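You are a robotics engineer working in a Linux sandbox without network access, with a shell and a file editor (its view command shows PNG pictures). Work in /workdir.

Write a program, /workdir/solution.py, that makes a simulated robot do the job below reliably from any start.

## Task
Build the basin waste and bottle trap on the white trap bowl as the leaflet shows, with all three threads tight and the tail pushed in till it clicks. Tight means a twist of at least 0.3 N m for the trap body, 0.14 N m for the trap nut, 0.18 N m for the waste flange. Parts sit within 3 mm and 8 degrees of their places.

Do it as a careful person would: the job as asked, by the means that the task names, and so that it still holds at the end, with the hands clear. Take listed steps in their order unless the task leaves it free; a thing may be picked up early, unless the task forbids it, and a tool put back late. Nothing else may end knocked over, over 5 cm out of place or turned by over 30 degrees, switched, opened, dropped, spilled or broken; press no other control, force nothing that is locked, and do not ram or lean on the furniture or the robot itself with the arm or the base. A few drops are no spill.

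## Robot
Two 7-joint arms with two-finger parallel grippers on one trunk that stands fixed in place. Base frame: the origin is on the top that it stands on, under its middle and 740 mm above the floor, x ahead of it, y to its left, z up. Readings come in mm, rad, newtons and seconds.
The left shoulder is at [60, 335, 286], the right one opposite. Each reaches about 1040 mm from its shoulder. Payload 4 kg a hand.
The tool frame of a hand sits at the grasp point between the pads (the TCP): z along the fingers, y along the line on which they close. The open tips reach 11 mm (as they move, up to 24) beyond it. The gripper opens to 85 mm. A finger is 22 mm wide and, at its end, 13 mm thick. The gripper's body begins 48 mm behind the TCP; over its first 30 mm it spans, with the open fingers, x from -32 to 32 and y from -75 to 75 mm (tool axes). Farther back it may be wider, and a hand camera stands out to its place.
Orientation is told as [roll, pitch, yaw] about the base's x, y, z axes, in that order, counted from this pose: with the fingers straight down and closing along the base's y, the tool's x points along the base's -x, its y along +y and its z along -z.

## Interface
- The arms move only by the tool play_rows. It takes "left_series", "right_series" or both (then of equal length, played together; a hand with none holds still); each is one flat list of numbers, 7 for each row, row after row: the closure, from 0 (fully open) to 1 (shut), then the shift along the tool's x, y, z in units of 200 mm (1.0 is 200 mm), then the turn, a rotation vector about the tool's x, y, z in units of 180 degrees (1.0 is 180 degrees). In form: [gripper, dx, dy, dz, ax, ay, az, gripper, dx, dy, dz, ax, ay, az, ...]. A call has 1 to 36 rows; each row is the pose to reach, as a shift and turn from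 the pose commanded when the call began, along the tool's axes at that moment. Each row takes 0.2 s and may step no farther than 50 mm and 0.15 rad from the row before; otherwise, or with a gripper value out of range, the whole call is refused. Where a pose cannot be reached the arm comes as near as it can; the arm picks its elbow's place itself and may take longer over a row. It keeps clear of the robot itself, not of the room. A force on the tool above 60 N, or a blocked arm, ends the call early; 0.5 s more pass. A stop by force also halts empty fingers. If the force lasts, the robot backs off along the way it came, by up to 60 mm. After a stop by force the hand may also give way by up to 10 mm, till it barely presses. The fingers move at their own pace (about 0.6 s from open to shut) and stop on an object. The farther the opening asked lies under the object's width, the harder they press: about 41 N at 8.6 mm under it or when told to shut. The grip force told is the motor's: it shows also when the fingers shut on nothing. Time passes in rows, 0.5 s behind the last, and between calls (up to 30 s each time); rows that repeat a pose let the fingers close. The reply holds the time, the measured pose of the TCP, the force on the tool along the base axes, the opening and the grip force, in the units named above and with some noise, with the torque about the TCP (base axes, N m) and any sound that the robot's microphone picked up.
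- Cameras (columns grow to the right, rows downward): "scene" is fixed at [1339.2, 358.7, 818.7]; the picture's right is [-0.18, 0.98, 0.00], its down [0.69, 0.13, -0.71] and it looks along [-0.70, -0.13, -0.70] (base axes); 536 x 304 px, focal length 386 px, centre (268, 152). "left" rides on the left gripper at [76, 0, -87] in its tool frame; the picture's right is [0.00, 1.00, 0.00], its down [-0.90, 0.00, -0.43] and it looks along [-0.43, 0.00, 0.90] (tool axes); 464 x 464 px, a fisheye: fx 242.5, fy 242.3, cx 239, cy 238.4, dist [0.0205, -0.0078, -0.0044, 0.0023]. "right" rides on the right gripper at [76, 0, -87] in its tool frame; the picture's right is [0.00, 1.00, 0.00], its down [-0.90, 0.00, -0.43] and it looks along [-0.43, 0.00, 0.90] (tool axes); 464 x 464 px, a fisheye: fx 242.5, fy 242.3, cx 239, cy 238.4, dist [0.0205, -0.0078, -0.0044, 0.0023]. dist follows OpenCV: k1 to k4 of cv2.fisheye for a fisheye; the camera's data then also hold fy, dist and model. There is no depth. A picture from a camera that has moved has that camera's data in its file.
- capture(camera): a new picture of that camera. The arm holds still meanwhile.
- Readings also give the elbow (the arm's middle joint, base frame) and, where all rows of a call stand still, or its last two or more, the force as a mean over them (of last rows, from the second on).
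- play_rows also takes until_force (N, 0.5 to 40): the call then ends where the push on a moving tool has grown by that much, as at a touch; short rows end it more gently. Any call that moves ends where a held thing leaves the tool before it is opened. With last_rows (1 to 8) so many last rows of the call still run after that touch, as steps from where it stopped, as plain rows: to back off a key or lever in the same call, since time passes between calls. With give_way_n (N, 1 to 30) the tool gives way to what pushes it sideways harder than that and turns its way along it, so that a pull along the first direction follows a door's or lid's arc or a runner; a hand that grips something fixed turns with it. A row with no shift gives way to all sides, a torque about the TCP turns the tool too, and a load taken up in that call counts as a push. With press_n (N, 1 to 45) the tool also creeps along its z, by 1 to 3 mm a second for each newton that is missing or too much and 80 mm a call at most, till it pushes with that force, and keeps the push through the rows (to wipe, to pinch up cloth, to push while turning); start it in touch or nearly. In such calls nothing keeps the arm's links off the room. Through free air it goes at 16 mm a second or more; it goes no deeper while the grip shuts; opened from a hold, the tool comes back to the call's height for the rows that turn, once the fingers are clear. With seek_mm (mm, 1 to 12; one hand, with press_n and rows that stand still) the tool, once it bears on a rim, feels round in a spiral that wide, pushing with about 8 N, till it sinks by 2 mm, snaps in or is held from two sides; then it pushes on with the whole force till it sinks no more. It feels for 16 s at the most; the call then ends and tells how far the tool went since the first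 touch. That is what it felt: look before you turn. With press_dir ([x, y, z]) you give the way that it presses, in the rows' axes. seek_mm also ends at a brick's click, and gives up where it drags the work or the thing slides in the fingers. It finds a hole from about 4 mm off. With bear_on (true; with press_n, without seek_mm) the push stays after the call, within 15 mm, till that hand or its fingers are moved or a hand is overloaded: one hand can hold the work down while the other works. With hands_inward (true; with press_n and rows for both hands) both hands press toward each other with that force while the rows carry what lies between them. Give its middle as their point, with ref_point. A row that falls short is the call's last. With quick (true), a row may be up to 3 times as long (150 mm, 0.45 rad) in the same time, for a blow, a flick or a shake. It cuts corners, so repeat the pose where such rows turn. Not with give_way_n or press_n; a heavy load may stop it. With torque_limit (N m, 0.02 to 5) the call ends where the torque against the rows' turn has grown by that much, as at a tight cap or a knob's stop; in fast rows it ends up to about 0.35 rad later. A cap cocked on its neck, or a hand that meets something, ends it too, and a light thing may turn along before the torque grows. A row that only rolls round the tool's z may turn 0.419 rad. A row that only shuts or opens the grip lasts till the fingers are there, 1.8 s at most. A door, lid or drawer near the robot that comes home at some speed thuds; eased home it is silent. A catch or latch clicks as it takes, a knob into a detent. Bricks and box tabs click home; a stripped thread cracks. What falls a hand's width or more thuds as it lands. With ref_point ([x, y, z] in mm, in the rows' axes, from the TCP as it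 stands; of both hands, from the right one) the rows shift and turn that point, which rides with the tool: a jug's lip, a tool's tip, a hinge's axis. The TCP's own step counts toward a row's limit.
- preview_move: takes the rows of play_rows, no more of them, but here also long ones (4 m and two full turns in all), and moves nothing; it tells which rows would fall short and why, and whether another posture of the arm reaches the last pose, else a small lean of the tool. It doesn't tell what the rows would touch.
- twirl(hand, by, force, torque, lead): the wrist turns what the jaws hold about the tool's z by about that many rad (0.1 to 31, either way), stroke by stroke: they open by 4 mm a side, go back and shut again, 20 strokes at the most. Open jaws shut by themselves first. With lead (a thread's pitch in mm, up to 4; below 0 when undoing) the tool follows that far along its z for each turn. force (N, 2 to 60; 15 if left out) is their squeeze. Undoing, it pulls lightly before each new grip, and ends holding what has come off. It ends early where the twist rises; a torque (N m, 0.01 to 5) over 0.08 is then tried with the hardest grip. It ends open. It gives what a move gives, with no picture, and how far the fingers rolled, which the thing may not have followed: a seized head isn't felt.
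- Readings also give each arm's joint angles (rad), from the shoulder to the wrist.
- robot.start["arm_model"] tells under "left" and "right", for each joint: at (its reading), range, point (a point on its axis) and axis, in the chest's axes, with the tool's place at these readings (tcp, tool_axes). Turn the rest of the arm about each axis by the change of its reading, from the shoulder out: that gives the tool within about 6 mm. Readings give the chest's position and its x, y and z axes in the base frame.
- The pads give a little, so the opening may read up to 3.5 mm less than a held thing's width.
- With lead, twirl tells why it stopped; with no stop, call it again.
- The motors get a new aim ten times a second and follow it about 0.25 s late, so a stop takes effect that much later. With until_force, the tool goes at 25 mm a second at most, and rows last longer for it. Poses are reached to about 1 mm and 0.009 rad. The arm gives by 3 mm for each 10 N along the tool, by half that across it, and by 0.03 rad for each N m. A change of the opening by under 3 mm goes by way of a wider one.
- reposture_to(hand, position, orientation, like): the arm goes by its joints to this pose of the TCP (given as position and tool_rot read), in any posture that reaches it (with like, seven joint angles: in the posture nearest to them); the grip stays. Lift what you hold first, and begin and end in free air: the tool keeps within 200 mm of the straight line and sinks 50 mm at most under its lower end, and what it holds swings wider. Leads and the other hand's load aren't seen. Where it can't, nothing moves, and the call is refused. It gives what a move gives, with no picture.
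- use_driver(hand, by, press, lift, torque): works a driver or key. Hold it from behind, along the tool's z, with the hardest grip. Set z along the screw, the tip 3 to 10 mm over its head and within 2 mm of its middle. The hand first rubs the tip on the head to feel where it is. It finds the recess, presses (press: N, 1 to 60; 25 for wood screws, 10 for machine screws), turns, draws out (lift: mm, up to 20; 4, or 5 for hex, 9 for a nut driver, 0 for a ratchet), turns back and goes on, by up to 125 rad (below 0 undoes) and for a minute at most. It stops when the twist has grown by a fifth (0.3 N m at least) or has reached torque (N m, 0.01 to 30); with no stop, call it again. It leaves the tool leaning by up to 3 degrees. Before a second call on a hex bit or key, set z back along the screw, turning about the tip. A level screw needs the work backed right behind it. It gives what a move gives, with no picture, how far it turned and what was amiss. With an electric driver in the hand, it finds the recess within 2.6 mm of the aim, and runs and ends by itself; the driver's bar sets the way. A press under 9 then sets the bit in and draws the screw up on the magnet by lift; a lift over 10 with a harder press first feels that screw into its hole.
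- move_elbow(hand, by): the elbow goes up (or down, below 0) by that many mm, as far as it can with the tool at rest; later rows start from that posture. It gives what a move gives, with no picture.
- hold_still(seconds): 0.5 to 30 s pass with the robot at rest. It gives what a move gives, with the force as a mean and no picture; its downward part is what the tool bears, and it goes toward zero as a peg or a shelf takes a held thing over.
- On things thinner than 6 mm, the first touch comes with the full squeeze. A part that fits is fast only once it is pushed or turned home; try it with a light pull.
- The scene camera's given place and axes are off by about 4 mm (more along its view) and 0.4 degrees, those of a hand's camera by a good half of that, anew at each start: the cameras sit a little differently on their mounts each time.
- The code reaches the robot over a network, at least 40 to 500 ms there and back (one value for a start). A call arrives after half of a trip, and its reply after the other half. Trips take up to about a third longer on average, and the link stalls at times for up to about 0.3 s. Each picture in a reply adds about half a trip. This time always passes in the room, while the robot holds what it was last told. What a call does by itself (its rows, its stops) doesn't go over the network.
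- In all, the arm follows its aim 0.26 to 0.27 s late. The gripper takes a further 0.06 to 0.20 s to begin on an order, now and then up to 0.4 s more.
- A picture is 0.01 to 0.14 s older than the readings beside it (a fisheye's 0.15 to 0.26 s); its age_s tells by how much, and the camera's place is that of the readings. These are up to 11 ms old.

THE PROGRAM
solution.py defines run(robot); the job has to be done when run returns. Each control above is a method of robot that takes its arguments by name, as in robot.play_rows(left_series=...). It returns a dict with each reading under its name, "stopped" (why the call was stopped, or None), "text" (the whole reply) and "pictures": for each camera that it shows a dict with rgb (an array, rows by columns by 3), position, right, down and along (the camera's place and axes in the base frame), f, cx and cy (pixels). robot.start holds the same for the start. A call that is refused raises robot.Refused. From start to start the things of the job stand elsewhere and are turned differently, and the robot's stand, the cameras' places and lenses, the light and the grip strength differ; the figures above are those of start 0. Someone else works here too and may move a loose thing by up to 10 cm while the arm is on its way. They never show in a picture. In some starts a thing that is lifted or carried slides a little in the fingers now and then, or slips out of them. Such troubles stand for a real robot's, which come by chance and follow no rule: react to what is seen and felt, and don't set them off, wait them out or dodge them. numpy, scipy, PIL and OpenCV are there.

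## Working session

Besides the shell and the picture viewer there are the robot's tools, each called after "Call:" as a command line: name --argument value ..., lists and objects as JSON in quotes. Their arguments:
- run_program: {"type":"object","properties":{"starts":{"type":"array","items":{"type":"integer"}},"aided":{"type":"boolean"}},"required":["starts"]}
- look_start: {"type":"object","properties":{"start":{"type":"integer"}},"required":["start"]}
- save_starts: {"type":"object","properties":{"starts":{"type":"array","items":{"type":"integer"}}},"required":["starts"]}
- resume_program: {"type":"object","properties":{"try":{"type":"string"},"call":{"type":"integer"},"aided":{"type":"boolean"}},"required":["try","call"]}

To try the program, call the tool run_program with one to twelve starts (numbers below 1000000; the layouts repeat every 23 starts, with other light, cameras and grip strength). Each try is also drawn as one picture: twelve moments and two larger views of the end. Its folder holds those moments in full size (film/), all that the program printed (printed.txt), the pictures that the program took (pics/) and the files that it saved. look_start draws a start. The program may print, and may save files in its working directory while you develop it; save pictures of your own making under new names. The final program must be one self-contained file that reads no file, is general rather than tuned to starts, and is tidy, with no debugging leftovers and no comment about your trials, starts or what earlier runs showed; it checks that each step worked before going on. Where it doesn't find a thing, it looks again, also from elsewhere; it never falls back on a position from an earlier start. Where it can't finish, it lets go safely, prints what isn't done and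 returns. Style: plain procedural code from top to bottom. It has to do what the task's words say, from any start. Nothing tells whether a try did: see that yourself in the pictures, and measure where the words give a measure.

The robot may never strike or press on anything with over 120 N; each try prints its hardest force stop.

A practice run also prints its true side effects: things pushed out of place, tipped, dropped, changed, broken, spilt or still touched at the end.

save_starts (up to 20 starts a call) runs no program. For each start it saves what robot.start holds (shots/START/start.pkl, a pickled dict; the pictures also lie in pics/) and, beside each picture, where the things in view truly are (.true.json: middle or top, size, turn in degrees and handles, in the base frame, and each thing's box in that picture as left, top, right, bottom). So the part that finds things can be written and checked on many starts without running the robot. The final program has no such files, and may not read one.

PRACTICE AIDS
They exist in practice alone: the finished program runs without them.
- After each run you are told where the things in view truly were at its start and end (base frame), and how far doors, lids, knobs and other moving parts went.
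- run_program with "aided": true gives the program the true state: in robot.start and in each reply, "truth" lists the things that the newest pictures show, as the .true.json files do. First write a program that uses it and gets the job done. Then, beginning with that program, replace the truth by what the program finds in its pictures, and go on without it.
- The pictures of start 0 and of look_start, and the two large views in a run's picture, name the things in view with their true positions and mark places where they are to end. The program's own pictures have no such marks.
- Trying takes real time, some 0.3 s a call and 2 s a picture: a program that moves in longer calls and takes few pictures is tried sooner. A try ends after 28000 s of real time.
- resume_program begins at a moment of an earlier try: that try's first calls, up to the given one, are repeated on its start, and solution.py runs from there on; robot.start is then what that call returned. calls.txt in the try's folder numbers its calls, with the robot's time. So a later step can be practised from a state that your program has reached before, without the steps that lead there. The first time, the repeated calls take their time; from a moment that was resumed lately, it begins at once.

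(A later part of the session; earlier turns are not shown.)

Call:
run_program --starts '[47,48,49,50,51,52,53,54,55,56,57,58]' --aided true

```text
start 47: the program ran to its end; ended at 566 s after 250 calls; force stops 0; side effects: bt bowl is still touched; picture: runs/019_start47/film.png
truly, at the start (base frame, mm): trap bowl middle [870.0, 527.0, 30.0], turned 61.0 degrees; bowl seal middle [520.0, 216.0, 26.0], turned 45.0 degrees; dip tube middle [408.0, 316.0, 69.0], turned 45.0 degrees; compression washer middle [486.0, 165.0, 12.0], turned -30.0 degrees; basin gasket middle [639.0, 335.0, 27.0], turned 45.0 degrees; hair basket middle [736.0, 588.0, 21.0], turned -18.0 degrees; waste cover middle [463.0, 280.0, 27.0], turned 52.0 degrees; trap body middle [644.0, 541.0, 45.0], turned -57.0 degrees; trap nut middle [645.0, 212.0, 11.0], turned -37.0 degrees; waste tail middle [576.0, 484.0, 64.0], turned 45.0 degrees; waste flange middle [477.0, 392.0, 23.0], turned 173.0 degrees; trap leaflet middle [474.0, 625.0, 133.0], turned 42.0 degrees; trap kit board middle [550.0, 356.0, 16.0], turned 45.0 degrees
truly, at the end (base frame, mm): trap bowl middle [409.0, 30.0, 30.0], turned 5.0 degrees; bowl seal middle [409.0, 30.0, 48.0], turned 95.0 degrees; dip tube middle [409.0, 30.0, 49.0], turned -40.0 degrees; compression washer middle [486.0, 165.0, 12.0], turned -30.0 degrees; basin gasket middle [639.0, 335.0, 27.0], turned 45.0 degrees; hair basket middle [736.0, 588.0, 21.0], turned -18.0 degrees; waste cover middle [463.0, 280.0, 27.0], turned 52.0 degrees; trap body middle [419.0, 25.0, 89.0], turned -26.0 degrees; trap nut middle [645.0, 212.0, 11.0], turned -37.0 degrees; waste tail middle [576.0, 484.0, 64.0], turned 45.0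 degrees; waste flange middle [477.0, 392.0, 23.0], turned 173.0 degrees; clip pack middle [281.0, 16.0, 9.0], turned 49.0 degrees; olive pack middle [203.0, 94.0, 9.0], turned 49.0 degrees; trap kit board middle [550.0, 356.0, 16.0], turned 45.0 degrees
CRASH ] = []; return f(*a, **k)
                                             ~^^^^^^^^^
  File "solution.py", line 1359, in check_stack
    found.append((merit(shape, foot, axes, views, others) * (1 if seated else 0.8), seated, foot, axes))
                  ~~~~~^^^^^^^^^^^^^^^^^^^^^^^^^^^^^^^^^^
  File "solution.py", line 1477, in g
    try: r = f(*a, **k)
             ~^^^^^^^^^
  File "solution.py", line 742, in merit
    return support(name, foot, axes, views, others) * colour / PARTS[name]["support"]
                                                               ~~~~~^^^^^^
KeyError: 'barrel'

start 48: the program ran to its end; ended at 353 s after 163 calls; force stops 0; side effects: bt seal is still touched; picture: runs/019_start48/film.png
truly, at the start (base frame, mm): trap bowl middle [878.0, 479.0, 30.0], turned -62.0 degrees; bowl seal middle [520.0, 216.0, 26.0], turned 45.0 degrees; dip tube middle [408.0, 316.0, 69.0], turned 45.0 degrees; compression washer middle [352.0, 336.0, 13.0], turned 179.0 degrees; basin gasket middle [639.0, 335.0, 27.0], turned 45.0 degrees; hair basket middle [611.0, 218.0, 21.0], turned -137.0 degrees; waste cover middle [724.0, 453.0, 13.0], turned 20.0 degrees; trap body middle [478.0, 386.0, 53.0], turned 45.0 degrees; trap nut middle [415.0, 213.0, 11.0], turned 88.0 degrees; waste tail middle [576.0, 484.0, 64.0], turned 45.0 degrees; waste flange middle [540.0, 337.0, 26.0], turned 45.0 degrees; trap leaflet middle [480.0, 648.0, 133.0], turned 48.0 degrees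; trap kit board middle [550.0, 356.0, 16.0], turned 45.0 degrees
truly, at the end (base frame, mm): trap bowl middle [409.0, 29.0, 30.0], turned -117.0 degrees; bowl seal middle [481.0, 325.0, 287.0], turned 15.0 degrees; dip tube middle [408.0, 316.0, 69.0], turned 45.0 degrees; compression washer middle [352.0, 336.0, 13.0], turned 179.0 degrees; basin gasket middle [639.0, 335.0, 27.0], turned 45.0 degrees; hair basket middle [611.0, 218.0, 21.0], turned -137.0 degrees; waste cover middle [724.0, 453.0, 13.0], turned 20.0 degrees; trap body middle [478.0, 386.0, 53.0], turned 45.0 degrees; trap nut middle [415.0, 213.0, 11.0], turned 88.0 degrees; waste tail middle [576.0, 484.0, 64.0], turned 45.0 degrees; waste flange middle [540.0, 337.0, 26.0], turned 45.0 degrees; clip pack middle [281.0, 16.0, 9.0], turned 49.0 degrees; olive pack middle [203.0, 94.0, 9.0], turned 49.0 degrees; trap kit board middle [550.0, 356.0, 16.0], turned 45.0 degrees; trap leaflet middle [480.0, 648.0, 133.0], turned 48.0 degrees
Not done, still to be fitted: seal, tube, body, washer, nut, tail, gasket, flange, basket, cover

start 49: the program ran to its end; ended at 514 s after 248 calls; force stops 0; side effects: bt bowl is still touched; picture: runs/019_start49/film.png
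truly, at the start (base frame, mm): trap bowl middle [703.0, 592.0, 30.0], turned -128.0 degrees; bowl seal middle [520.0, 216.0, 26.0], turned 45.0 degrees; dip tube middle [408.0, 316.0, 69.0], turned 45.0 degrees; compression washer middle [762.0, 496.0, 5.0], turned -143.0 degrees; basin gasket middle [639.0, 335.0, 27.0], turned 45.0 degrees; hair basket middle [804.0, 575.0, 21.0], turned 123.0 degrees; waste cover middle [622.0, 551.0, 13.0], turned 97.0 degrees; trap body middle [459.0, 152.0, 39.0], turned -29.0 degrees; trap nut middle [693.0, 252.0, 11.0], turned -46.0 degrees; waste tail middle [576.0, 484.0, 64.0], turned 45.0 degrees; waste flange middle [346.0, 342.0, 10.0], turned 37.0 degrees; trap leaflet middle [477.0, 681.0, 133.0], turned 53.0 degrees; trap kit board middle [550.0, 356.0, 16.0], turned 45.0 degrees
truly, at the end (base frame, mm): trap bowl middle [409.0, 32.0, 30.0], turned 55.0 degrees; bowl seal middle [409.0, 32.0, 48.0], turned 51.0 degrees; dip tube middle [409.0, 33.0, 49.0], turned -40.0 degrees; compression washer middle [762.0, 496.0, 5.0], turned -143.0 degrees; basin gasket middle [639.0, 335.0, 27.0], turned 45.0 degrees; hair basket middle [804.0, 575.0, 21.0], turned 123.0 degrees; waste cover middle [622.0, 551.0, 13.0], turned 97.0 degrees; trap body middle [419.0, 27.0, 89.0], turned -29.0 degrees; trap nut middle [693.0, 252.0, 11.0], turned -46.0 degrees; waste tail middle [576.0, 484.0, 64.0], turned 45.0 degrees; waste flange middle [346.0, 342.0, 10.0], turned 37.0 degrees; clip pack middle [281.0, 16.0, 9.0], turned 49.0 degrees; olive pack middle [203.0, 94.0, 9.0], turned 49.0 degrees; trap kit board middle [550.0, 356.0, 16.0], turned 45.0 degrees
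CRASH ] = []; return f(*a, **k)
                                             ~^^^^^^^^^
  File "solution.py", line 1359, in check_stack
    found.append((merit(shape, foot, axes, views, others) * (1 if seated else 0.8), seated, foot, axes))
                  ~~~~~^^^^^^^^^^^^^^^^^^^^^^^^^^^^^^^^^^
  File "solution.py", line 1477, in g
    try: r = f(*a, **k)
             ~^^^^^^^^^
  File "solution.py", line 742, in merit
    return support(name, foot, axes, views, others) * colour / PARTS[name]["support"]
                                                               ~~~~~^^^^^^
KeyError: 'barrel'

start 50: the program ran to its end; ended at 547 s after 286 calls; force stops 0; side effects: none; picture: runs/019_start50/film.png
truly, at the start (base frame, mm): trap bowl middle [836.0, 551.0, 30.0], turned 178.0 degrees; bowl seal middle [520.0, 216.0, 26.0], turned 45.0 degrees; dip tube middle [408.0, 316.0, 69.0], turned 45.0 degrees; compression washer middle [610.0, 191.0, 5.0], turned -28.0 degrees; basin gasket middle [639.0, 335.0, 27.0], turned 45.0 degrees; hair basket middle [684.0, 278.0, 21.0], turned 101.0 degrees; waste cover middle [726.0, 368.0, 27.0], turned -91.0 degrees; trap body middle [499.0, 390.0, 53.0], turned -115.0 degrees; trap nut middle [574.0, 281.0, 25.0], turned 89.0 degrees; waste tail middle [576.0, 484.0, 64.0], turned 45.0 degrees; waste flange middle [389.0, 240.0, 9.0], turned -151.0 degrees; trap leaflet middle [542.0, 686.0, 133.0], turned 46.0 degrees; trap kit board middle [550.0, 356.0, 16.0], turned 45.0 degrees
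truly, at the end (base frame, mm): trap bowl middle [407.0, 27.0, 30.0], turned 121.0 degrees; bowl seal middle [402.0, 16.0, 53.0], turned 102.0 degrees; dip tube middle [408.0, 316.0, 69.0], turned 45.0 degrees; compression washer middle [610.0, 191.0, 5.0], turned -28.0 degrees; basin gasket middle [639.0, 335.0, 27.0], turned 45.0 degrees; hair basket middle [684.0, 278.0, 21.0], turned 101.0 degrees; waste cover middle [726.0, 368.0, 27.0], turned -91.0 degrees; trap body middle [499.0, 390.0, 53.0], turned -115.0 degrees; trap nut middle [574.0, 281.0, 25.0], turned 89.0 degrees; waste tail middle [576.0, 484.0, 64.0], turned 45.0 degrees; waste flange middle [389.0, 240.0, 9.0], turned -151.0 degrees; clip pack middle [281.0, 16.0, 9.0], turned 49.0 degrees; olive pack middle [203.0, 94.0, 9.0], turned 49.0 degrees; trap kit board middle [550.0, 356.0, 16.0], turned 45.0 degrees
Not done, still to be fitted: seal, tube, body, washer, nut, tail, gasket, flange, basket, cover

start 51: the program ran to its end; ended at 384 s after 188 calls; force stops 0; side effects: none; picture: runs/019_start51/film.png
truly, at the start (base frame, mm): trap bowl middle [774.0, 480.0, 30.0], turned 151.0 degrees; bowl seal middle [520.0, 216.0, 26.0], turned 45.0 degrees; dip tube middle [408.0, 316.0, 69.0], turned 45.0 degrees; compression washer middle [493.0, 462.0, 19.0], turned 22.0 degrees; basin gasket middle [639.0, 335.0, 27.0], turned 45.0 degrees; hair basket middle [741.0, 304.0, 21.0], turned -67.0 degrees; waste cover middle [438.0, 395.0, 27.0], turned 47.0 degrees; trap body middle [470.0, 154.0, 39.0], turned 118.0 degrees; trap nut middle [345.0, 293.0, 18.0], turned -145.0 degrees; waste tail middle [576.0, 484.0, 64.0], turned 45.0 degrees; waste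 flange middle [489.0, 296.0, 23.0], turned 15.0 degrees; trap leaflet middle [421.0, 609.0, 133.0], turned 42.0 degrees; trap kit board middle [550.0, 356.0, 16.0], turned 45.0 degrees
truly, at the end (base frame, mm): trap bowl middle [409.0, 32.0, 30.0], turned 90.0 degrees; bowl seal middle [406.0, 18.0, 52.0], turned -33.0 degrees; dip tube middle [408.0, 316.0, 69.0], turned 45.0 degrees; compression washer middle [493.0, 462.0, 19.0], turned 22.0 degrees; basin gasket middle [639.0, 335.0, 27.0], turned 45.0 degrees; hair basket middle [741.0, 304.0, 21.0], turned -67.0 degrees; waste cover middle [438.0, 395.0, 27.0], turned 47.0 degrees; trap body middle [470.0, 154.0, 39.0], turned 118.0 degrees; trap nut middle [345.0, 293.0, 18.0], turned -145.0 degrees; waste tail middle [576.0, 484.0, 64.0], turned 45.0 degrees; waste flange middle [489.0, 296.0, 23.0], turned 15.0 degrees; clip pack middle [281.0, 16.0, 9.0], turned 49.0 degrees; olive pack middle [203.0, 94.0, 9.0], turned 49.0 degrees; trap kit board middle [550.0, 356.0, 16.0], turned 45.0 degrees
Not done, still to be fitted: seal, tube, body, washer, nut, tail, gasket, flange, basket, cover

start 52: the program ran to its end; ended at 357 s after 166 calls; force stops 0; side effects: bt seal is still touched; picture: runs/019_start52/film.png
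truly, at the start (base frame, mm): trap bowl middle [690.0, 254.0, 30.0], turned -146.0 degrees; bowl seal middle [520.0, 216.0, 26.0], turned 45.0 degrees; dip tube middle [408.0, 316.0, 69.0], turned 45.0 degrees; compression washer middle [506.0, 428.0, 19.0], turned -142.0 degrees; basin gasket middle [639.0, 335.0, 27.0], turned 45.0 degrees; hair basket middle [789.0, 392.0, 21.0], turned 65.0 degrees; waste cover middle [497.0, 345.0, 27.0], turned 119.0 degrees; trap body middle [687.0, 521.0, 39.0], turned 41.0 degrees; trap nut middle [541.0, 122.0, 11.0], turned -108.0 degrees; waste tail middle [576.0, 484.0, 64.0], turned 45.0 degrees; waste flange middle [399.0, 187.0, 9.0], turned 92.0 degrees; trap leaflet middle [413.0, 552.0, 133.0], turned 43.0 degrees; trap kit board middle [550.0, 356.0, 16.0], turned 45.0 degrees
truly, at the end (base frame, mm): trap bowl middle [408.0, 29.0, 30.0], turned -142.0 degrees; bowl seal middle [481.0, 299.0, 284.0], turned 106.0 degrees; dip tube middle [408.0, 316.0, 69.0], turned 45.0 degrees; compression washer middle [506.0, 428.0, 19.0], turned -142.0 degrees; basin gasket middle [639.0, 335.0, 27.0], turned 45.0 degrees; hair basket middle [789.0, 392.0, 21.0], turned 65.0 degrees; waste cover middle [497.0, 345.0, 27.0], turned 119.0 degrees; trap body middle [687.0, 521.0, 39.0], turned 41.0 degrees; trap nut middle [541.0, 122.0, 11.0], turned -108.0 degrees; waste tail middle [576.0, 484.0, 64.0], turned 45.0 degrees; waste flange middle [399.0, 187.0, 9.0], turned 92.0 degrees; clip pack middle [281.0, 16.0, 9.0], turned 49.0 degrees; olive pack middle [203.0, 94.0, 9.0], turned 49.0 degrees; trap kit board middle [550.0, 356.0, 16.0], turned 45.0 degrees; trap leaflet middle [413.0, 552.0, 133.0], turned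 43.0 degrees
Not done, still to be fitted: seal, tube, body, washer, nut, tail, gasket, flange, basket, cover

start 53: the program ran to its end; ended at 520 s after 221 calls; force stops 0; side effects: none; picture: runs/019_start53/film.png
truly, at the start (base frame, mm): trap bowl middle [805.0, 610.0, 30.0], turned -43.0 degrees; bowl seal middle [517.0, 227.0, 26.0], turned 44.0 degrees; dip tube middle [408.0, 330.0, 69.0], turned 44.0 degrees; compression washer middle [680.0, 504.0, 5.0], turned -126.0 degrees; basin gasket middle [639.0, 343.0, 27.0], turned 44.0 degrees; hair basket middle [755.0, 446.0, 21.0], turned -46.0 degrees; waste cover middle [717.0, 308.0, 13.0], turned 148.0 degrees; trap body middle [479.0, 398.0, 53.0], turned 44.0 degrees; trap nut middle [369.0, 247.0, 11.0], turned 71.0 degrees; waste tail middle [579.0, 495.0, 64.0], turned 44.0 degrees; waste flange middle [552.0, 159.0, 9.0], turned -41.0 degrees; trap leaflet middle [488.0, 651.0, 133.0], turned 44.0 degrees; trap kit board middle [550.0, 366.0, 16.0], turned 44.0 degrees
truly, at the end (base frame, mm): trap bowl middle [409.0, 33.0, 30.0], turned -99.0 degrees; bowl seal middle [409.0, 33.0, 48.0], turned 93.0 degrees; dip tube middle [408.0, 330.0, 69.0], turned 44.0 degrees; compression washer middle [680.0, 504.0, 5.0], turned -126.0 degrees; basin gasket middle [639.0, 343.0, 27.0], turned 44.0 degrees; hair basket middle [755.0, 446.0, 21.0], turned -46.0 degrees; waste cover middle [717.0, 308.0, 13.0], turned 148.0 degrees; trap body middle [479.0, 398.0, 53.0], turned 44.0 degrees; trap nut middle [369.0, 247.0, 11.0], turned 71.0 degrees; waste tail middle [579.0, 495.0, 64.0], turned 44.0 degrees; waste flange middle [552.0, 159.0, 9.0], turned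 -41.0 degrees; clip pack middle [281.0, 16.0, 9.0], turned 49.0 degrees; olive pack middle [203.0, 94.0, 9.0], turned 49.0 degrees; trap kit board middle [550.0, 366.0, 16.0], turned 44.0 degrees; trap leaflet middle [488.0, 651.0, 133.0], turned 44.0 degrees
Not done, still to be fitted: seal, tube, body, washer, nut, tail, gasket, flange, basket, cover

start 54: the program ran to its end; ended at 363 s after 155 calls; force stops 0; side effects: bt seal is still touched; picture: runs/019_start54/film.png
truly, at the start (base frame, mm): trap bowl middle [658.0, 573.0, 30.0], turned -135.0 degrees; bowl seal middle [520.0, 216.0, 26.0], turned 45.0 degrees; dip tube middle [408.0, 316.0, 69.0], turned 45.0 degrees; compression washer middle [422.0, 384.0, 19.0], turned -142.0 degrees; basin gasket middle [639.0, 335.0, 27.0], turned 45.0 degrees; hair basket middle [798.0, 461.0, 21.0], turned -98.0 degrees; waste cover middle [501.0, 451.0, 27.0], turned -52.0 degrees; trap body middle [542.0, 113.0, 39.0], turned -40.0 degrees; trap nut middle [355.0, 255.0, 11.0], turned -6.0 degrees; waste tail middle [576.0, 484.0, 64.0], turned 45.0 degrees; waste flange middle [767.0, 331.0, 9.0], turned 97.0 degrees; trap leaflet middle [465.0, 654.0, 133.0], turned 45.0 degrees; trap kit board middle [550.0, 356.0, 16.0], turned 45.0 degrees
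truly, at the end (base frame, mm): trap bowl middle [406.0, 31.0, 30.0], turned -131.0 degrees; bowl seal middle [482.0, 298.0, 285.0], turned 105.0 degrees; dip tube middle [408.0, 316.0, 69.0], turned 45.0 degrees; compression washer middle [422.0, 384.0, 19.0], turned -142.0 degrees; basin gasket middle [639.0, 335.0, 27.0], turned 45.0 degrees; hair basket middle [798.0, 461.0, 21.0], turned -98.0 degrees; waste cover middle [501.0, 451.0, 27.0], turned -52.0 degrees; trap body middle [542.0, 113.0, 39.0], turned -40.0 degrees; trap nut middle [355.0, 255.0, 11.0], turned -6.0 degrees; waste tail middle [576.0, 484.0, 64.0], turned 45.0 degrees; waste flange middle [767.0, 331.0, 9.0], turned 97.0 degrees; clip pack middle [281.0, 16.0, 9.0], turned 49.0 degrees; olive pack middle [203.0, 94.0, 9.0], turned 49.0 degrees; trap kit board middle [550.0, 356.0, 16.0], turned 45.0 degrees; trap leaflet middle [465.0, 654.0, 133.0], turned 45.0 degrees
Not done, still to be fitted: seal, tube, body, washer, nut, tail, gasket, flange, basket, cover

start 55: the program ran to its end; ended at 615 s after 308 calls; force stops 0; side effects: bt bowl is still touched; picture: runs/019_start55/film.png
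truly, at the start (base frame, mm): trap bowl middle [767.0, 472.0, 30.0], turned -172.0 degrees; bowl seal middle [520.0, 216.0, 26.0], turned 45.0 degrees; dip tube middle [408.0, 316.0, 69.0], turned 45.0 degrees; compression washer middle [328.0, 317.0, 5.0], turned -4.0 degrees; basin gasket middle [639.0, 335.0, 27.0], turned 45.0 degrees; hair basket middle [427.0, 201.0, 21.0], turned -180.0 degrees; waste cover middle [755.0, 337.0, 13.0], turned 74.0 degrees; trap body middle [507.0, 428.0, 53.0], turned -77.0 degrees; trap nut middle [596.0, 168.0, 11.0], turned -105.0 degrees; waste tail middle [576.0, 484.0, 64.0], turned 45.0 degrees; waste flange middle [706.0, 597.0, 9.0], turned 19.0 degrees; trap leaflet middle [505.0, 734.0, 133.0], turned 42.0 degrees; trap kit board middle [550.0, 356.0, 16.0], turned 45.0 degrees
truly, at the end (base frame, mm): trap bowl middle [417.0, 40.0, 30.0], turned 5.0 degrees; bowl seal middle [417.0, 40.0, 48.0], turned 95.0 degrees; dip tube middle [416.0, 39.0, 49.0], turned -41.0 degrees; compression washer middle [328.0, 317.0, 5.0], turned -4.0 degrees; basin gasket middle [639.0, 335.0, 27.0], turned 45.0 degrees; hair basket middle [427.0, 201.0, 21.0], turned -180.0 degrees; waste cover middle [755.0, 337.0, 13.0], turned 74.0 degrees; trap body middle [419.0, 29.0, 89.0], turned -77.0 degrees; trap nut middle [596.0, 168.0, 11.0], turned -105.0 degrees; waste tail middle [576.0, 484.0, 64.0], turned 45.0 degrees; waste flange middle [706.0, 597.0, 9.0], turned 19.0 degrees; clip pack middle [281.0, 16.0, 9.0], turned 49.0 degrees; olive pack middle [203.0, 94.0, 9.0], turned 49.0 degrees; trap kit board middle [550.0, 356.0, 16.0], turned 45.0 degrees
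CRASH ] = []; return f(*a, **k)
                                             ~^^^^^^^^^
  File "solution.py", line 1359, in check_stack
    found.append((merit(shape, foot, axes, views, others) * (1 if seated else 0.8), seated, foot, axes))
                  ~~~~~^^^^^^^^^^^^^^^^^^^^^^^^^^^^^^^^^^
  File "solution.py", line 1477, in g
    try: r = f(*a, **k)
             ~^^^^^^^^^
  File "solution.py", line 742, in merit
    return support(name, foot, axes, views, others) * colour / PARTS[name]["support"]
                                                               ~~~~~^^^^^^
KeyError: 'barrel'

start 56: the program ran to its end; ended at 361 s after 211 calls; force stops 0; side effects: bt bowl is still touched; picture: runs/019_start56/film.png
truly, at the start (base frame, mm): trap bowl middle [706.0, 272.0, 30.0], turned -155.0 degrees; bowl seal middle [520.0, 216.0, 26.0], turned 45.0 degrees; dip tube middle [408.0, 316.0, 69.0], turned 45.0 degrees; compression washer middle [701.0, 483.0, 5.0], turned -127.0 degrees; basin gasket middle [639.0, 335.0, 27.0], turned 45.0 degrees; hair basket middle [685.0, 564.0, 21.0], turned 15.0 degrees; waste cover middle [336.0, 269.0, 13.0], turned 93.0 degrees; trap body middle [518.0, 404.0, 53.0], turned 167.0 degrees; trap nut middle [349.0, 375.0, 11.0], turned -104.0 degrees; waste tail middle [576.0, 484.0, 64.0], turned 45.0 degrees; waste flange middle [743.0, 407.0, 18.0], turned -40.0 degrees; trap leaflet middle [485.0, 634.0, 133.0], turned 44.0 degrees; trap kit board middle [550.0, 356.0, 16.0], turned 45.0 degrees
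truly, at the end (base frame, mm): trap bowl middle [409.0, 31.0, 30.0], turned -152.0 degrees; bowl seal middle [410.0, 31.0, 48.0], turned 94.0 degrees; dip tube middle [409.0, 31.0, 49.0], turned -40.0 degrees; compression washer middle [701.0, 483.0, 5.0], turned -127.0 degrees; basin gasket middle [639.0, 335.0, 27.0], turned 45.0 degrees; hair basket middle [685.0, 564.0, 21.0], turned 15.0 degrees; waste cover middle [336.0, 269.0, 13.0], turned 93.0 degrees; trap body middle [181.0, 203.0, 25.0], turned -107.0 degrees; trap nut middle [349.0, 375.0, 11.0], turned -104.0 degrees; waste tail middle [576.0, 484.0, 64.0], turned 45.0 degrees; waste flange middle [743.0, 407.0, 18.0], turned -40.0 degrees; clip pack middle [281.0, 16.0, 9.0], turned 49.0 degrees; olive pack middle [203.0, 94.0, 9.0], turned 49.0 degrees; trap kit board middle [550.0, 356.0, 16.0], turned 45.0 degrees
CRASH ] = []; return f(*a, **k)
                                             ~^^^^^^^^^
  File "solution.py", line 1359, in check_stack
    found.append((merit(shape, foot, axes, views, others) * (1 if seated else 0.8), seated, foot, axes))
                  ~~~~~^^^^^^^^^^^^^^^^^^^^^^^^^^^^^^^^^^
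  File "solution.py", line 1477, in g
    try: r = f(*a, **k)
             ~^^^^^^^^^
  File "solution.py", line 742, in merit
    return support(name, foot, axes, views, others) * colour / PARTS[name]["support"]
                                                               ~~~~~^^^^^^
KeyError: 'barrel'

start 57: the program ran to its end; ended at 305 s after 140 calls; force stops 0; side effects: bt seal is still touched; picture: runs/019_start57/film.png
truly, at the start (base frame, mm): trap bowl middle [821.0, 517.0, 30.0], turned -154.0 degrees; bowl seal middle [514.0, 207.0, 26.0], turned 44.0 degrees; dip tube middle [403.0, 309.0, 69.0], turned 44.0 degrees; compression washer middle [460.0, 136.0, 5.0], turned -116.0 degrees; basin gasket middle [634.0, 324.0, 27.0], turned 44.0 degrees; hair basket middle [782.0, 388.0, 21.0], turned -159.0 degrees; waste cover middle [638.0, 581.0, 13.0], turned -94.0 degrees; trap body middle [474.0, 378.0, 53.0], turned 44.0 degrees; trap nut middle [707.0, 441.0, 19.0], turned -4.0 degrees; waste tail middle [574.0, 475.0, 64.0], turned 44.0 degrees; waste flange middle [542.0, 290.0, 24.0], turned -125.0 degrees; trap kit board middle [545.0, 346.0, 16.0], turned 44.0 degrees; trap leaflet middle [501.0, 711.0, 133.0], turned 49.0 degrees
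truly, at the end (base frame, mm): trap bowl middle [398.0, 22.0, 30.0], turned 179.0 degrees; bowl seal middle [480.0, 300.0, 283.0], turned 105.0 degrees; dip tube middle [403.0, 309.0, 69.0], turned 44.0 degrees; compression washer middle [460.0, 136.0, 5.0], turned -116.0 degrees; basin gasket middle [634.0, 324.0, 27.0], turned 44.0 degrees; hair basket middle [782.0, 388.0, 21.0], turned -159.0 degrees; waste cover middle [638.0, 581.0, 13.0], turned -94.0 degrees; trap body middle [474.0, 378.0, 53.0], turned 44.0 degrees; trap nut middle [707.0, 441.0, 19.0], turned -4.0 degrees; waste tail middle [574.0, 475.0, 64.0], turned 44.0 degrees; waste flange middle [542.0, 290.0, 24.0], turned -125.0 degrees; clip pack middle [281.0, 16.0, 9.0], turned 49.0 degrees; olive pack middle [203.0, 94.0, 9.0], turned 49.0 degrees; trap kit board middle [545.0, 346.0, 16.0], turned 44.0 degrees
Not done, still to be fitted: seal, tube, body, washer, nut, tail, gasket, flange, basket, cover

start 58: the program ran to its end; ended at 617 s after 295 calls; force stops 0; side effects: bt bowl is still touched; picture: runs/019_start58/film.png
truly, at the start (base frame, mm): trap bowl middle [708.0, 600.0, 30.0], turned -130.0 degrees; bowl seal middle [520.0, 216.0, 26.0], turned 45.0 degrees; dip tube middle [408.0, 316.0, 69.0], turned 45.0 degrees; compression washer middle [664.0, 507.0, 5.0], turned 92.0 degrees; basin gasket middle [639.0, 335.0, 27.0], turned 45.0 degrees; hair basket middle [736.0, 425.0, 21.0], turned 163.0 degrees; waste cover middle [818.0, 572.0, 13.0], turned 146.0 degrees; trap body middle [478.0, 386.0, 53.0], turned 45.0 degrees; trap nut middle [360.0, 269.0, 11.0], turned 163.0 degrees; waste tail middle [576.0, 484.0, 64.0], turned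 45.0 degrees; waste flange middle [618.0, 180.0, 9.0], turned 59.0 degrees; trap leaflet middle [542.0, 687.0, 133.0], turned 45.0 degrees; trap kit board middle [550.0, 356.0, 16.0], turned 45.0 degrees
truly, at the end (base frame, mm): trap bowl middle [409.0, 30.0, 30.0], turned 171.0 degrees; bowl seal middle [409.0, 29.0, 48.0], turned 95.0 degrees; dip tube middle [410.0, 30.0, 49.0], turned -40.0 degrees; compression washer middle [664.0, 507.0, 5.0], turned 92.0 degrees; basin gasket middle [639.0, 335.0, 27.0], turned 45.0 degrees; hair basket middle [736.0, 425.0, 21.0], turned 163.0 degrees; waste cover middle [818.0, 572.0, 13.0], turned 146.0 degrees; trap body middle [417.0, 37.0, 89.0], turned 44.0 degrees; trap nut middle [360.0, 269.0, 11.0], turned 163.0 degrees; waste tail middle [576.0, 484.0, 64.0], turned 45.0 degrees; waste flange middle [618.0, 180.0, 9.0], turned 59.0 degrees; clip pack middle [281.0, 16.0, 9.0], turned 49.0 degrees; olive pack middle [203.0, 94.0, 9.0], turned 49.0 degrees; trap kit board middle [550.0, 356.0, 16.0], turned 45.0 degrees
CRASH ] = []; return f(*a, **k)
                                             ~^^^^^^^^^
  File "solution.py", line 1359, in check_stack
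    found.append((merit(shape, foot, axes, views, others) * (1 if seated else 0.8), seated, foot, axes))
                  ~~~~~^^^^^^^^^^^^^^^^^^^^^^^^^^^^^^^^^^
  File "solution.py", line 1477, in g
    try: r = f(*a, **k)
             ~^^^^^^^^^
  File "solution.py", line 742, in merit
    return support(name, foot, axes, views, others) * colour / PARTS[name]["support"]
                                                               ~~~~~^^^^^^
KeyError: 'barrel'
```

```bash
cd /workdir; cut -c1-230 runs/019_start48/log.txt | head -70
```

```text
  16.2    > reposture_to {'hand': 'left'} left [480.1, 329.9, 300.0] F [-0.4, -0.5, 0.1] Mz -0.03 -0.03 w 85.2 j [-0.   0.8]  #3
  16.2  survey 0 #3
  51.4   search True cpu 19 mount [-0.27 -1.71 -7.04 -0.07  0.25 -0.31] bowl [878.2 477.9 0.0] | seal [519.9 214.6 24.0] | tube [407.7 315.4 24.0] | body [470.5 377.5 14.0] | washer [353.7 334.1 8.8] T30.7@149 | nut [415.1 212.0 0
  51.4  surveyed True mount [-0.13 -2.84 -6.33 -0.26  0.17 -0.3 ]
  51.4  add bowl #32
  51.4   pick bowl #32
  51.4    grasp bowl ('[874.2 476.9 44.1]', 'yaw -165 lean 24 w 56')
  87.2      look v009 [839.3 472.0 157.7] yaw 109 lean 23 #36
  94.2      look v010 [848.6 470.5 104.3] yaw -165 lean 24 #40
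  94.2    confirm bowl True m 0.95/0.79 [877.9 477.4 0.0]  TRUE [878 479] z[0.0, 60.0] T0
  94.2    grasp bowl ('[874.0 476.3 44.1]', 'yaw -165 lean 24 w 56')
 114.8   picked held [-14.6 0.0 42.1] pitch 24.1 w 56.1 world [877.4 477.5 29.7]
 114.8   set_down #52
 114.8    landing ('[405.9 33.7 44.4]', 'lean 24')
 128.5       look v011 [406.7 33.6 68.4] yaw 139 lean 24 #57
 128.5    slid False held [-14.6 0.0 42.1] pitch 24.1 w 56.1 world [409.5 30.9 24.0]  TRUE [410 30] z[24.0, 84.0] T0 best m 0.86 first m 0.86 fit [410.0 29.1 24.0]
 133.0      > play_rows {'until_force': 4} left [406.3, 33.1, 44.7] F [-0.9, 0.3, -0.7] Mz 0.02 -0.02 w 56.1 j [-0.   0.1] stopped in row 16 (left hand): touch #58
 136.6   hold_bowl #61
 143.5      look v012 [409.0 30.8 130.3] yaw -100 lean 0 #65
 148.9      look v013 [409.6 30.3 130.1] yaw 170 lean 0 #69
 148.9    confirm bowl True m 1.03/1.04 [409.4 28.8 0.0]  TRUE [410 30] z[0.0, 60.0] T0
 162.4      > reposture_to {'hand': 'right'} right [467.1, -45.8, 157.2] F [-0.3, 0.5, 0.2] Mz -0.02 0.0 w 85.3 j [-0.2 -0.7]  #71
 165.6      look v014 [346.8 94.9 250.2] yaw 170 lean 0 #75
 165.6    confirm bowl True m 0.94/0.94 [409.7 29.4 0.0]  TRUE [410 30] z[0.0, 60.0] T0
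 175.8      look v015 [410.1 28.5 135.1] yaw 170 lean 0 #81
 182.6      look v016 [409.8 29.8 135.5] yaw -100 lean 0 #85
 188.9      look v017 [409.3 29.1 136.0] yaw 113 lean 0 #88
 188.9   bowl [408.5   28.38   0.02]  TRUE [409 29] z[0.0, 60.0] T0 right [413.8  23.   26.9] 55.3
 188.9  add seal #88
 188.9   pick seal #88
 188.9    grasp seal ('[519.8 214.8 44.3]', 'yaw 120 lean 0 w 56')
 194.0      look v018 [520.0 214.7 136.0] yaw -154 lean 0 #91
 202.1      look v019 [519.5 213.8 71.7] yaw 120 lean 0 #95
 202.1    confirm seal True m 1.06/1.00 [519.7 215.0 24.0]  TRUE [520 216] z[24.0, 28.0] T0
 202.1    grasp seal ('[519.7 215.0 44.3]', 'yaw 120 lean 0 w 56')
 216.9   picked EMPTY
 216.9   pick seal #107
 216.9    grasp seal ('[519.7 215.0 44.3]', 'yaw 120 lean 0 w 56')
 221.7      look v020 [520.0 215.2 136.9] yaw -154 lean 0 #110
 229.8      look v021 [519.8 214.5 71.6] yaw 120 lean 0 #114
 229.8    confirm seal False m 0.22/0.32   TRUE [499 201] z[11.0, 36.0] T18
 229.8   picked EMPTY
 229.8   hunt seal 0 #114
 233.8      look v022 [519.5 215.3 209.5] yaw 74 lean 0 #117
 238.2      look v023 [519.2 214.7 210.3] yaw 165 lean 0 #120
 242.6      look v024 [519.6 215.0 210.0] yaw -103 lean 0 #123
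 242.6    search True cpu 4 mount [-0.13 -2.84 -6.33 -0.26  0.17 -0.3 ] seal [499.5 201.1 21.0] T17.2@-143
 242.6   pick seal #123
 242.6    grasp seal ('[494.7 197.6 40.4]', 'yaw -143 lean 17 w 56')
 252.8      look v025 [499.1 201.0 136.3] yaw 130 lean 0 #127
 261.4      look v026 [488.6 192.8 67.0] yaw -143 lean 17 #131
 261.4    confirm seal True m 1.04/1.02 [499.4 200.5 22.2] T16.9@-144  TRUE [499 201] z[11.0, 36.0] T18
 261.4    grasp seal ('[494.6 197.0 41.6]', 'yaw -144 lean 17 w 56')
 275.8   picked held [0.1 0.0 20.1] pitch 0.4 w 55.3 world [499.0 200.2 52.3] T16.9@-145
 275.8   insert seal #143
 283.3       look v027 [409.0 28.9 101.1] yaw 170 lean 0 #148
 283.3    slid False held [0.1 0.0 20.1] pitch 0.4 w 55.3 world [409.1 28.8 81.0]  TRUE [410 28] z[79.0, 92.0] T9 best m 0.66 first m 0.66 fit [406.4 28.9 76.6] T4.3@43
 290.8       > play_rows {'until_force': 5} left [408.2, 28.5, 82.3] F [-0.3, -1.5, 3.3] Mz 0.01 0.01 w 41.5 j [ 0.2 -0.4] stopped in row 7 (left hand): touch #154
 309.1       > play_rows {'press_n': 10, 'seek_mm': 3} left [409.1, 26.0, 77.2] F [0.5, 1.1, 7.7] Mz -0.01 0.05 w 5.4 j [ 0.2 -0.4] the left tool went since the first touch: [0.6, -1.6, -2.2] #156
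 309.9    lowered False held [0.1 0.0 20.1] pitch 0.4 w 5.4 world [409.2 26.1 57.1] 
 312.8   set_down #159
 312.8    landing None
 312.8   insert seal #159
 312.8   set_down #159
 312.8    landing None
 312.8   insert seal #159
 312.8   set_down #159
 312.8    landing None
 312.8   insert seal #159
 312.8   set_down #159
```

```bash
cd /workdir && head -c 600 runs/019_start48/calls.txt; sed -n 95,108p runs/019_start48/calls.txt | cut -c1-200; for s in 47 49 50 51 52 53 54 55 56 57 58; do echo == $s; sed -n '/add seal/,/add tube/p' runs/019_start$s/log.txt | grep -v -e 'look v' -e 'grasp ' -e 'pick seal' -e 'insert seal' -e 'set_down' | uniq -f1 | cut -c1-190 | head -9; done
```

```text
1 0.8 s play_rows
2 3.6 s play_rows
3 16.2 s reposture_to
4 17.5 s play_rows
5 19.1 s play_rows
6 19.9 s play_rows
7 20.1 s capture
8 22.2 s play_rows
9 23.1 s play_rows
10 23.2 s capture
11 25.0 s play_rows
12 26.0 s play_rows
13 26.9 s play_rows
14 27.0 s capture
15 30.4 s play_rows
16 31.3 s play_rows
17 31.4 s capture
18 33.5 s play_rows
19 34.4 s play_rows
20 34.5 s capture
21 37.7 s play_rows
22 38.5 s play_rows
23 38.7 s capture
24 41.7 s play_rows
25 42.7 s play_rows
26 42.9 s capture
27 45.4 s play_rows
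28 47.0 s play_rows
29 47.2 s capture
30 50.6 s play_rows
31 51.4 s play_rows
32 595 202.2 s capture
96 203.9 s play_rows
97 204.8 s play_rows
98 205.6 s play_rows
99 206.4 s play_rows
100 208.5 s play_rows
101 209.3 s play_rows
102 210.2 s play_rows
103 211.1 s play_rows
104 211.9 s play_rows
105 213.8 s play_rows
106 215.6 s play_rows
107 216.9 s play_rows
108 220.8 s play_rows
== 47
 197.4  add seal #85
 210.9    confirm seal True m 1.06/0.95 [518.4 215.1 24.0]  TRUE [520 216] z[24.0, 28.0] T0
 223.8   picked held [-0.2 -0.0 20.2] pitch 0.2 w 56.2 world [518.4 214.8 53.8]
 231.2    slid False held [-0.2 -0.0 20.2] pitch 0.2 w 56.2 world [407.8 29.4 83.0]  TRUE [408 29] z[85.0, 91.0] T2 best m 0.67 first m 0.54 fit [410.1 28.2 88.2] T5.9@13
 242.3    lowered True held [-0.2 -0.0 20.2] pitch 0.2 w 56.2 world [407.7 30.1 46.8] 
 254.9    check seal LOOSE [407.5 29.3 47.2] T8.0@106 first m 0.84 [407.4 29.3 46.0] T7.2@122 best m 0.89 [407.5 29.3 47.2] T8.0@106  TRUE [409 30] z[46.0, 50.0] T0
 272.6    confirm seal False m 0.48/0.61   TRUE [409 30] z[46.0, 50.0] T0
 272.6   picked EMPTY
 272.6   hunt seal 0 #130
== 49
 234.7  add seal #120
 248.6    confirm seal True m 0.96/0.93 [520.0 216.5 24.0]  TRUE [520 216] z[24.0, 28.0] T0
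 263.3   picked held [0.4 0.0 20.1] pitch 0.0 w 55.9 world [520.3 216.6 54.1]
 270.4    slid False held [0.4 0.0 20.1] pitch 0.0 w 55.9 world [409.4 33.4 82.7]  TRUE [410 33] z[83.0, 92.0] T4 best m 0.66 first m 0.60 fit [406.5 32.5 82.9] T1.6@-58
 280.7    lowered True held [0.4 0.0 20.1] pitch 0.0 w 55.9 world [409.5 32.8 46.7] 
 292.7    check seal SEATED [410.0 32.1 46.0] first m 0.82 [410.1 31.9 46.4] T2.3@93 best m 0.85 [409.7 32.5 48.0] T7.3@-0  TRUE [409 32] z[46.0, 50.0] T0
 292.7  add tube #161
== 50
 192.6  add seal #92
 204.6    confirm seal True m 1.10/1.02 [519.5 214.9 24.0]  TRUE [520 216] z[24.0, 28.0] T0
 215.9   picked held [0.1 -0.0 20.1] pitch -0.2 w 55.8 world [519.2 215.9 54.0]
 222.9    slid True held [-2.0 0.0 17.2] pitch 1.3 w 55.8 world [405.0 30.5 87.2] T1.4@-10  TRUE [406 30] z[85.0, 93.0] T4 best m 0.79 first m 0.26 fit [404.9 29.9 87.2] T3.3@-74
 228.8    slid True held [-0.6 0.0 15.3] pitch -0.1 w 55.8 world [408.2 31.3 83.5] T1.8@159  TRUE [408 32] z[79.0, 88.0] T4 best m 0.83 first m 0.83 fit [408.0 30.6 83.5] T3.2@-133
 234.9    slid False held [-0.6 0.0 15.3] pitch -0.1 w 55.8 world [405.9 31.1 81.8]  TRUE [405 31] z[77.0, 86.0] T4 best m 0.83 first m 0.83 fit [405.5 30.4 81.7] T2.9@-105
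 241.9       > play_rows {'until_force': 5} left [407.7, 30.3, 75.0] F [1.2, 0.7, 0.9] Mz 0.0 0.0 w 55.8 j [ 0.3 -0.3] stopped in row 7 (left hand): touch #129
 247.8       > play_rows {'press_n': 10, 'seek_mm': 3} left [408.8, 31.5, 64.7] F [2.1, -0.6, 1.0] Mz 0.06 -0.02 w 55.8 j [ 0.3 -0.2] the left tool went since the first touch: [1.0, 1.7, -10
 248.5    lowered False held [-0.6 0.0 15.3] pitch -0.1 w 55.8 world [407.8 31.3 49.5] T2.0@43 
== 51
 194.9  add seal #88
 208.6    confirm seal True m 1.06/0.89 [520.2 214.3 24.0]  TRUE [520 216] z[24.0, 28.0] T0
 224.1   picked held [0.2 -0.0 20.1] pitch -0.2 w 55.8 world [520.2 214.0 54.9]
 231.5    slid True held [3.3 0.0 14.7] pitch 4.9 w 55.8 world [412.9 30.1 87.3] T5.0@-7  TRUE [410 31] z[82.0, 93.0] T6 best m 0.71 first m 0.45 fit [412.8 29.6 87.3] T5.8@-41
 238.5    slid False held [3.3 0.0 14.7] pitch 4.9 w 55.8 world [408.2 29.4 81.6]  TRUE [405 30] z[75.0, 89.0] T8 best m 0.81 first m 0.69 fit [405.9 29.0 81.3] T6.9@-143
 246.5       > play_rows {'until_force': 5} left [404.7, 29.9, 73.5] F [0.2, -0.6, 0.6] Mz 0.04 0.0 w 55.8 j [ 0.3 -0.4] stopped in row 7 (left hand): touch #123
 254.9       > play_rows {'press_n': 10, 'seek_mm': 3} left [407.1, 32.3, 65.0] F [-0.4, -0.2, 1.0] Mz 0.03 -0.03 w 55.8 j [ 0.2 -0.4] the left tool went since the first touch: [2.0, 2.6, -8
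 255.9    lowered False held [3.3 0.0 14.7] pitch 4.9 w 55.8 world [411.5 31.3 50.6] 
 265.3    slid False held [3.3 0.0 14.7] pitch 4.9 w 55.8 world [409.0 30.7 82.2]  TRUE [406 31] z[76.0, 89.0] T7 best m 0.77 first m 0.68 fit [405.8 30.7 80.9] T4.3@-132
== 52
 175.0  add seal #88
 188.6    confirm seal True m 1.02/0.98 [518.2 215.7 24.0]  TRUE [520 216] z[24.0, 28.0] T0
 199.8   picked held [0.1 0.0 20.6] pitch 0.0 w 56.0 world [518.3 216.0 53.4]
 207.0    slid True held [-1.0 0.0 17.4] pitch 1.1 w 56.0 world [405.7 29.2 84.5] T1.0@-10  TRUE [407 29] z[82.0, 90.0] T4 best m 0.73 first m 0.43 fit [405.6 28.8 84.5] T2.2@-73
 213.6    slid True held [0.3 0.0 15.6] pitch -0.2 w 56.0 world [407.6 29.7 83.5] T0.9@177  TRUE [408 30] z[79.0, 88.0] T4 best m 0.78 first m 0.78 fit [407.6 29.5 83.5] T3.1@-117
 220.1    slid False held [0.3 0.0 15.6] pitch -0.2 w 56.0 world [405.7 29.5 81.8]  TRUE [406 29] z[77.0, 86.0] T4 best m 0.78 first m 0.78 fit [405.6 28.8 81.9] T3.4@-105
 228.7       > play_rows {'until_force': 5} left [407.2, 30.0, 66.4] F [0.7, 0.5, 0.4] Mz 0.01 -0.04 w 56.0 j [ 0.2 -0.4] stopped in row 11 (left hand): touch (hand on the other arm) #124
 246.9       > play_rows {'press_n': 10, 'seek_mm': 3} left [408.0, 30.9, 65.1] F [-2.6, -2.7, 8.7] Mz -0.09 0.02 w 56.0 j [ 0.2 -0.4] the left tool went since the first touch: [0.3, 1.5, -0
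 247.8    lowered False held [0.3 0.0 15.6] pitch -0.2 w 56.0 world [408.1 30.7 49.4] 
== 53
 238.9  add seal #92
 254.6    confirm seal True m 1.08/1.01 [518.1 227.3 24.0]  TRUE [517 227] z[24.0, 28.0] T0
 271.4   picked held [0.0 0.0 20.7] pitch 0.2 w 55.8 world [518.9 227.6 53.1]
 279.8    slid False held [0.0 0.0 20.7] pitch 0.2 w 55.8 world [411.2 33.4 81.8]  TRUE [411 34] z[82.0, 86.0] T0 best m 0.70 first m 0.70 fit [412.8 32.9 82.5] T2.4@-44
 290.0       > play_rows {'until_force': 5} left [409.9, 33.2, 74.1] F [-0.9, -0.3, 0.4] Mz 0.04 -0.01 w 55.8 j [ 0.4 -0.2] stopped in row 10 (left hand): touch #121
 307.9       > play_rows {'press_n': 10, 'seek_mm': 3} left [408.8, 33.7, 66.3] F [0.0, 0.3, 0.9] Mz 0.06 0.05 w 55.8 j [ 0.4 -0.2] the left tool went since the first touch: [-1.0, 0.7, -7.6
 309.0    lowered True held [0.0 0.0 20.7] pitch 0.2 w 55.8 world [409.1 33.5 45.6] 
 322.9    check seal LOOSE [410.2 32.7 46.1] T8.2@112 first m 0.83 [410.2 32.7 46.1] T8.2@112 best m 0.83 [410.2 32.7 46.1] T8.2@112  TRUE [409 33] z[46.0, 50.0] T0
 340.9    confirm seal False m 0.45/0.52   TRUE [409 33] z[46.0, 50.0] T0
== 54
 189.5  add seal #88
 203.0    confirm seal True m 1.03/0.94 [521.3 214.8 24.0]  TRUE [520 216] z[24.0, 28.0] T0
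 216.0   picked held [0.2 0.0 19.8] pitch 0.0 w 55.8 world [522.7 214.3 52.9]
 223.4    slid True held [2.9 0.0 14.8] pitch 3.6 w 55.8 world [412.7 29.8 87.5] T3.8@-12  TRUE [409 31] z[83.0, 92.0] T4 best m 0.72 first m 0.59 fit [412.5 28.9 87.5] T5.6@36
 230.4    slid False held [2.9 0.0 14.8] pitch 3.6 w 55.8 world [408.5 31.0 81.0]  TRUE [405 32] z[75.0, 86.0] T5 best m 0.82 first m 0.77 fit [406.7 30.2 80.4] T4.6@118
 238.2       > play_rows {'until_force': 5} left [405.5, 31.4, 76.4] F [0.8, 0.4, -0.7] Mz -0.02 0.02 w 55.8 j [ 0.2 -0.4] stopped in row 5 (left hand): touch #120
 258.1       > play_rows {'press_n': 10, 'seek_mm': 3} left [406.0, 29.4, 64.8] F [2.5, 5.6, 7.0] Mz -0.07 0.12 w 55.8 j [ 0.2 -0.4] the left tool went since the first touch: [0.1, -1.7, -1.
 259.0    lowered False held [2.9 0.0 14.8] pitch 3.6 w 55.8 world [409.8 28.7 50.2] 
 268.4    slid False held [2.9 0.0 14.8] pitch 3.6 w 55.8 world [407.0 29.1 81.3]  TRUE [403 30] z[77.0, 85.0] T4 best m 0.83 first m 0.80 fit [404.9 28.6 80.9] T4.0@103
== 55
 264.4  add seal #147
 276.7    confirm seal True m 1.06/0.97 [518.6 216.5 24.0]  TRUE [520 216] z[24.0, 28.0] T0
 290.4   picked held [0.7 -0.0 20.3] pitch 0.1 w 56.0 world [519.3 214.3 52.7]
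 297.5    slid True held [1.0 -0.0 16.4] pitch 0.1 w 56.0 world [416.4 42.6 84.4]  TRUE [417 43] z[81.0, 89.0] T3 best m 0.80 first m 0.51 fit [416.4 42.8 84.4] T3.4@-98
 303.5    slid False held [1.0 -0.0 16.4] pitch 0.1 w 56.0 world [415.1 41.5 80.0]  TRUE [416 41] z[77.0, 84.0] T3 best m 0.78 first m 0.77 fit [414.6 42.2 79.8] T1.5@-102
 310.6       > play_rows {'until_force': 5} left [414.6, 40.0, 75.6] F [-0.1, -1.1, -0.1] Mz -0.02 0.0 w 56.0 j [ 0.5 -0.2] stopped in row 8 (left hand): touch #182
 329.0       > play_rows {'press_n': 10, 'seek_mm': 3} left [416.2, 38.6, 65.5] F [1.1, 4.7, 6.3] Mz 0.08 -0.05 w 56.0 j [ 0.4 -0.2] the left tool went since the first touch: [0.2, -1.6, -0.
 329.8    lowered False held [1.0 -0.0 16.4] pitch 0.1 w 56.0 world [417.2 38.4 49.1] 
 338.4    slid False held [1.0 -0.0 16.4] pitch 0.1 w 56.0 world [416.2 39.2 81.2]  TRUE [417 39] z[78.0, 85.0] T3 best m 0.79 first m 0.79 fit [417.1 39.2 81.7] T3.0@-80
== 56
 176.4  add seal #87
 189.8    confirm seal True m 1.00/0.97 [519.3 216.6 24.0]  TRUE [520 216] z[24.0, 28.0] T0
 202.2   picked held [0.2 -0.0 20.0] pitch -0.1 w 56.1 world [519.7 216.7 54.6]
 209.1    slid True held [1.7 -0.0 17.0] pitch 1.1 w 56.1 world [409.6 28.9 84.1] T1.6@5  TRUE [409 29] z[82.0, 88.0] T2 best m 0.79 first m 0.79 fit [409.8 29.8 84.1] T2.5@-62
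 216.0    slid False held [1.7 -0.0 17.0] pitch 1.1 w 56.1 world [409.1 31.2 82.8]  TRUE [409 31] z[80.0, 88.0] T3 best m 0.80 first m 0.80 fit [410.2 31.9 83.9] T2.9@-107
 225.6    lowered True held [1.7 -0.0 17.0] pitch 1.1 w 56.1 world [408.7 31.3 48.8] 
 238.0    check seal LOOSE [409.0 31.8 46.4] T9.0@83 first m 0.91 [409.0 31.8 46.4] T9.0@83 best m 0.91 [409.0 31.8 46.4] T9.0@83  TRUE [410 31] z[46.0, 50.0] T0
 253.1    confirm seal False m 0.49/0.63   TRUE [410 31] z[46.0, 50.0] T0
 253.1   picked EMPTY
== 57
 205.8  add seal #91
 218.4    confirm seal True m 1.05/0.96 [513.5 206.5 24.0]  TRUE [514 207] z[24.0, 28.0] T0
 231.9   picked held [0.5 -0.0 20.5] pitch -0.1 w 55.8 world [513.8 206.3 54.1]
 238.7    slid True held [2.0 0.0 16.1] pitch -0.1 w 55.8 world [399.9 20.7 86.0]  TRUE [398 21] z[82.0, 89.0] T3 best m 0.76 first m 0.76 fit [399.7 19.5 86.0] T2.3@-98
 244.6    slid False held [2.0 0.0 16.1] pitch -0.1 w 55.8 world [397.8 19.9 81.4]  TRUE [396 20] z[77.0, 84.0] T3 best m 0.77 first m 0.77 fit [397.7 19.1 81.3] T2.3@-119
 251.7       > play_rows {'until_force': 5} left [396.4, 21.5, 75.8] F [0.4, 0.5, 0.7] Mz 0.01 -0.01 w 55.8 j [ 0.4 -0.2] stopped in row 8 (left hand): touch #126
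 254.8       > play_rows {'press_n': 10, 'seek_mm': 3} left [396.8, 21.6, 70.1] F [-0.2, -0.3, 0.8] Mz -0.04 0.01 w 55.8 j [ 0.4 -0.2] the left tool went since the first touch: [0.9, 0.3, -5
 255.6    lowered False held [2.0 0.0 16.1] pitch -0.1 w 55.8 world [398.8 21.2 54.0] 
 263.7    slid True held [2.3 0.0 15.6] pitch -10.0 w 55.8 world [397.7 20.3 82.7] T10.0@170  TRUE [396 21] z[75.0, 89.0] T10 best m 0.80 first m 0.44 fit [397.6 19.5 82.7] T10.4@-174
== 58
 241.0  add seal #125
 254.3    confirm seal True m 1.01/0.97 [520.3 215.4 24.0]  TRUE [520 216] z[24.0, 28.0] T0
 269.1   picked held [0.4 -0.0 20.8] pitch 0.3 w 55.9 world [519.8 215.5 54.3]
 276.4    slid True held [1.4 0.0 19.1] pitch -0.3 w 55.9 world [409.4 31.0 84.5]  TRUE [408 31] z[82.0, 87.0] T1 best m 0.83 first m 0.83 fit [409.3 30.5 84.5] T0.9@133
 282.8    slid False held [1.4 0.0 19.1] pitch -0.3 w 55.9 world [407.8 28.9 79.5]  TRUE [407 29] z[77.0, 82.0] T1 best m 0.83 first m 0.83 fit [408.2 28.0 79.5] T1.4@6
 290.3       > play_rows {'until_force': 5} left [407.7, 29.7, 79.6] F [0.2, -0.3, 0.6] Mz 0.0 -0.02 w 55.9 j [ 0.4 -0.2] stopped in row 7 (left hand): touch #160
 294.0       > play_rows {'press_n': 10, 'seek_mm': 3} left [408.3, 29.6, 66.9] F [-0.7, 0.7, 0.5] Mz 0.01 -0.03 w 55.9 j [ 0.4 -0.2] the left tool went since the first touch: [0.0, 0.0, -12
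 294.9    lowered True held [1.4 0.0 19.1] pitch -0.3 w 55.9 world [409.6 29.5 47.7] 
 306.8    check seal SEATED [408.9 28.9 46.0] first m 0.88 [409.0 28.8 45.9] T2.8@123 best m 0.88 [409.0 28.8 45.9] T2.8@123  TRUE [408 30] z[46.0, 50.0] T0
```

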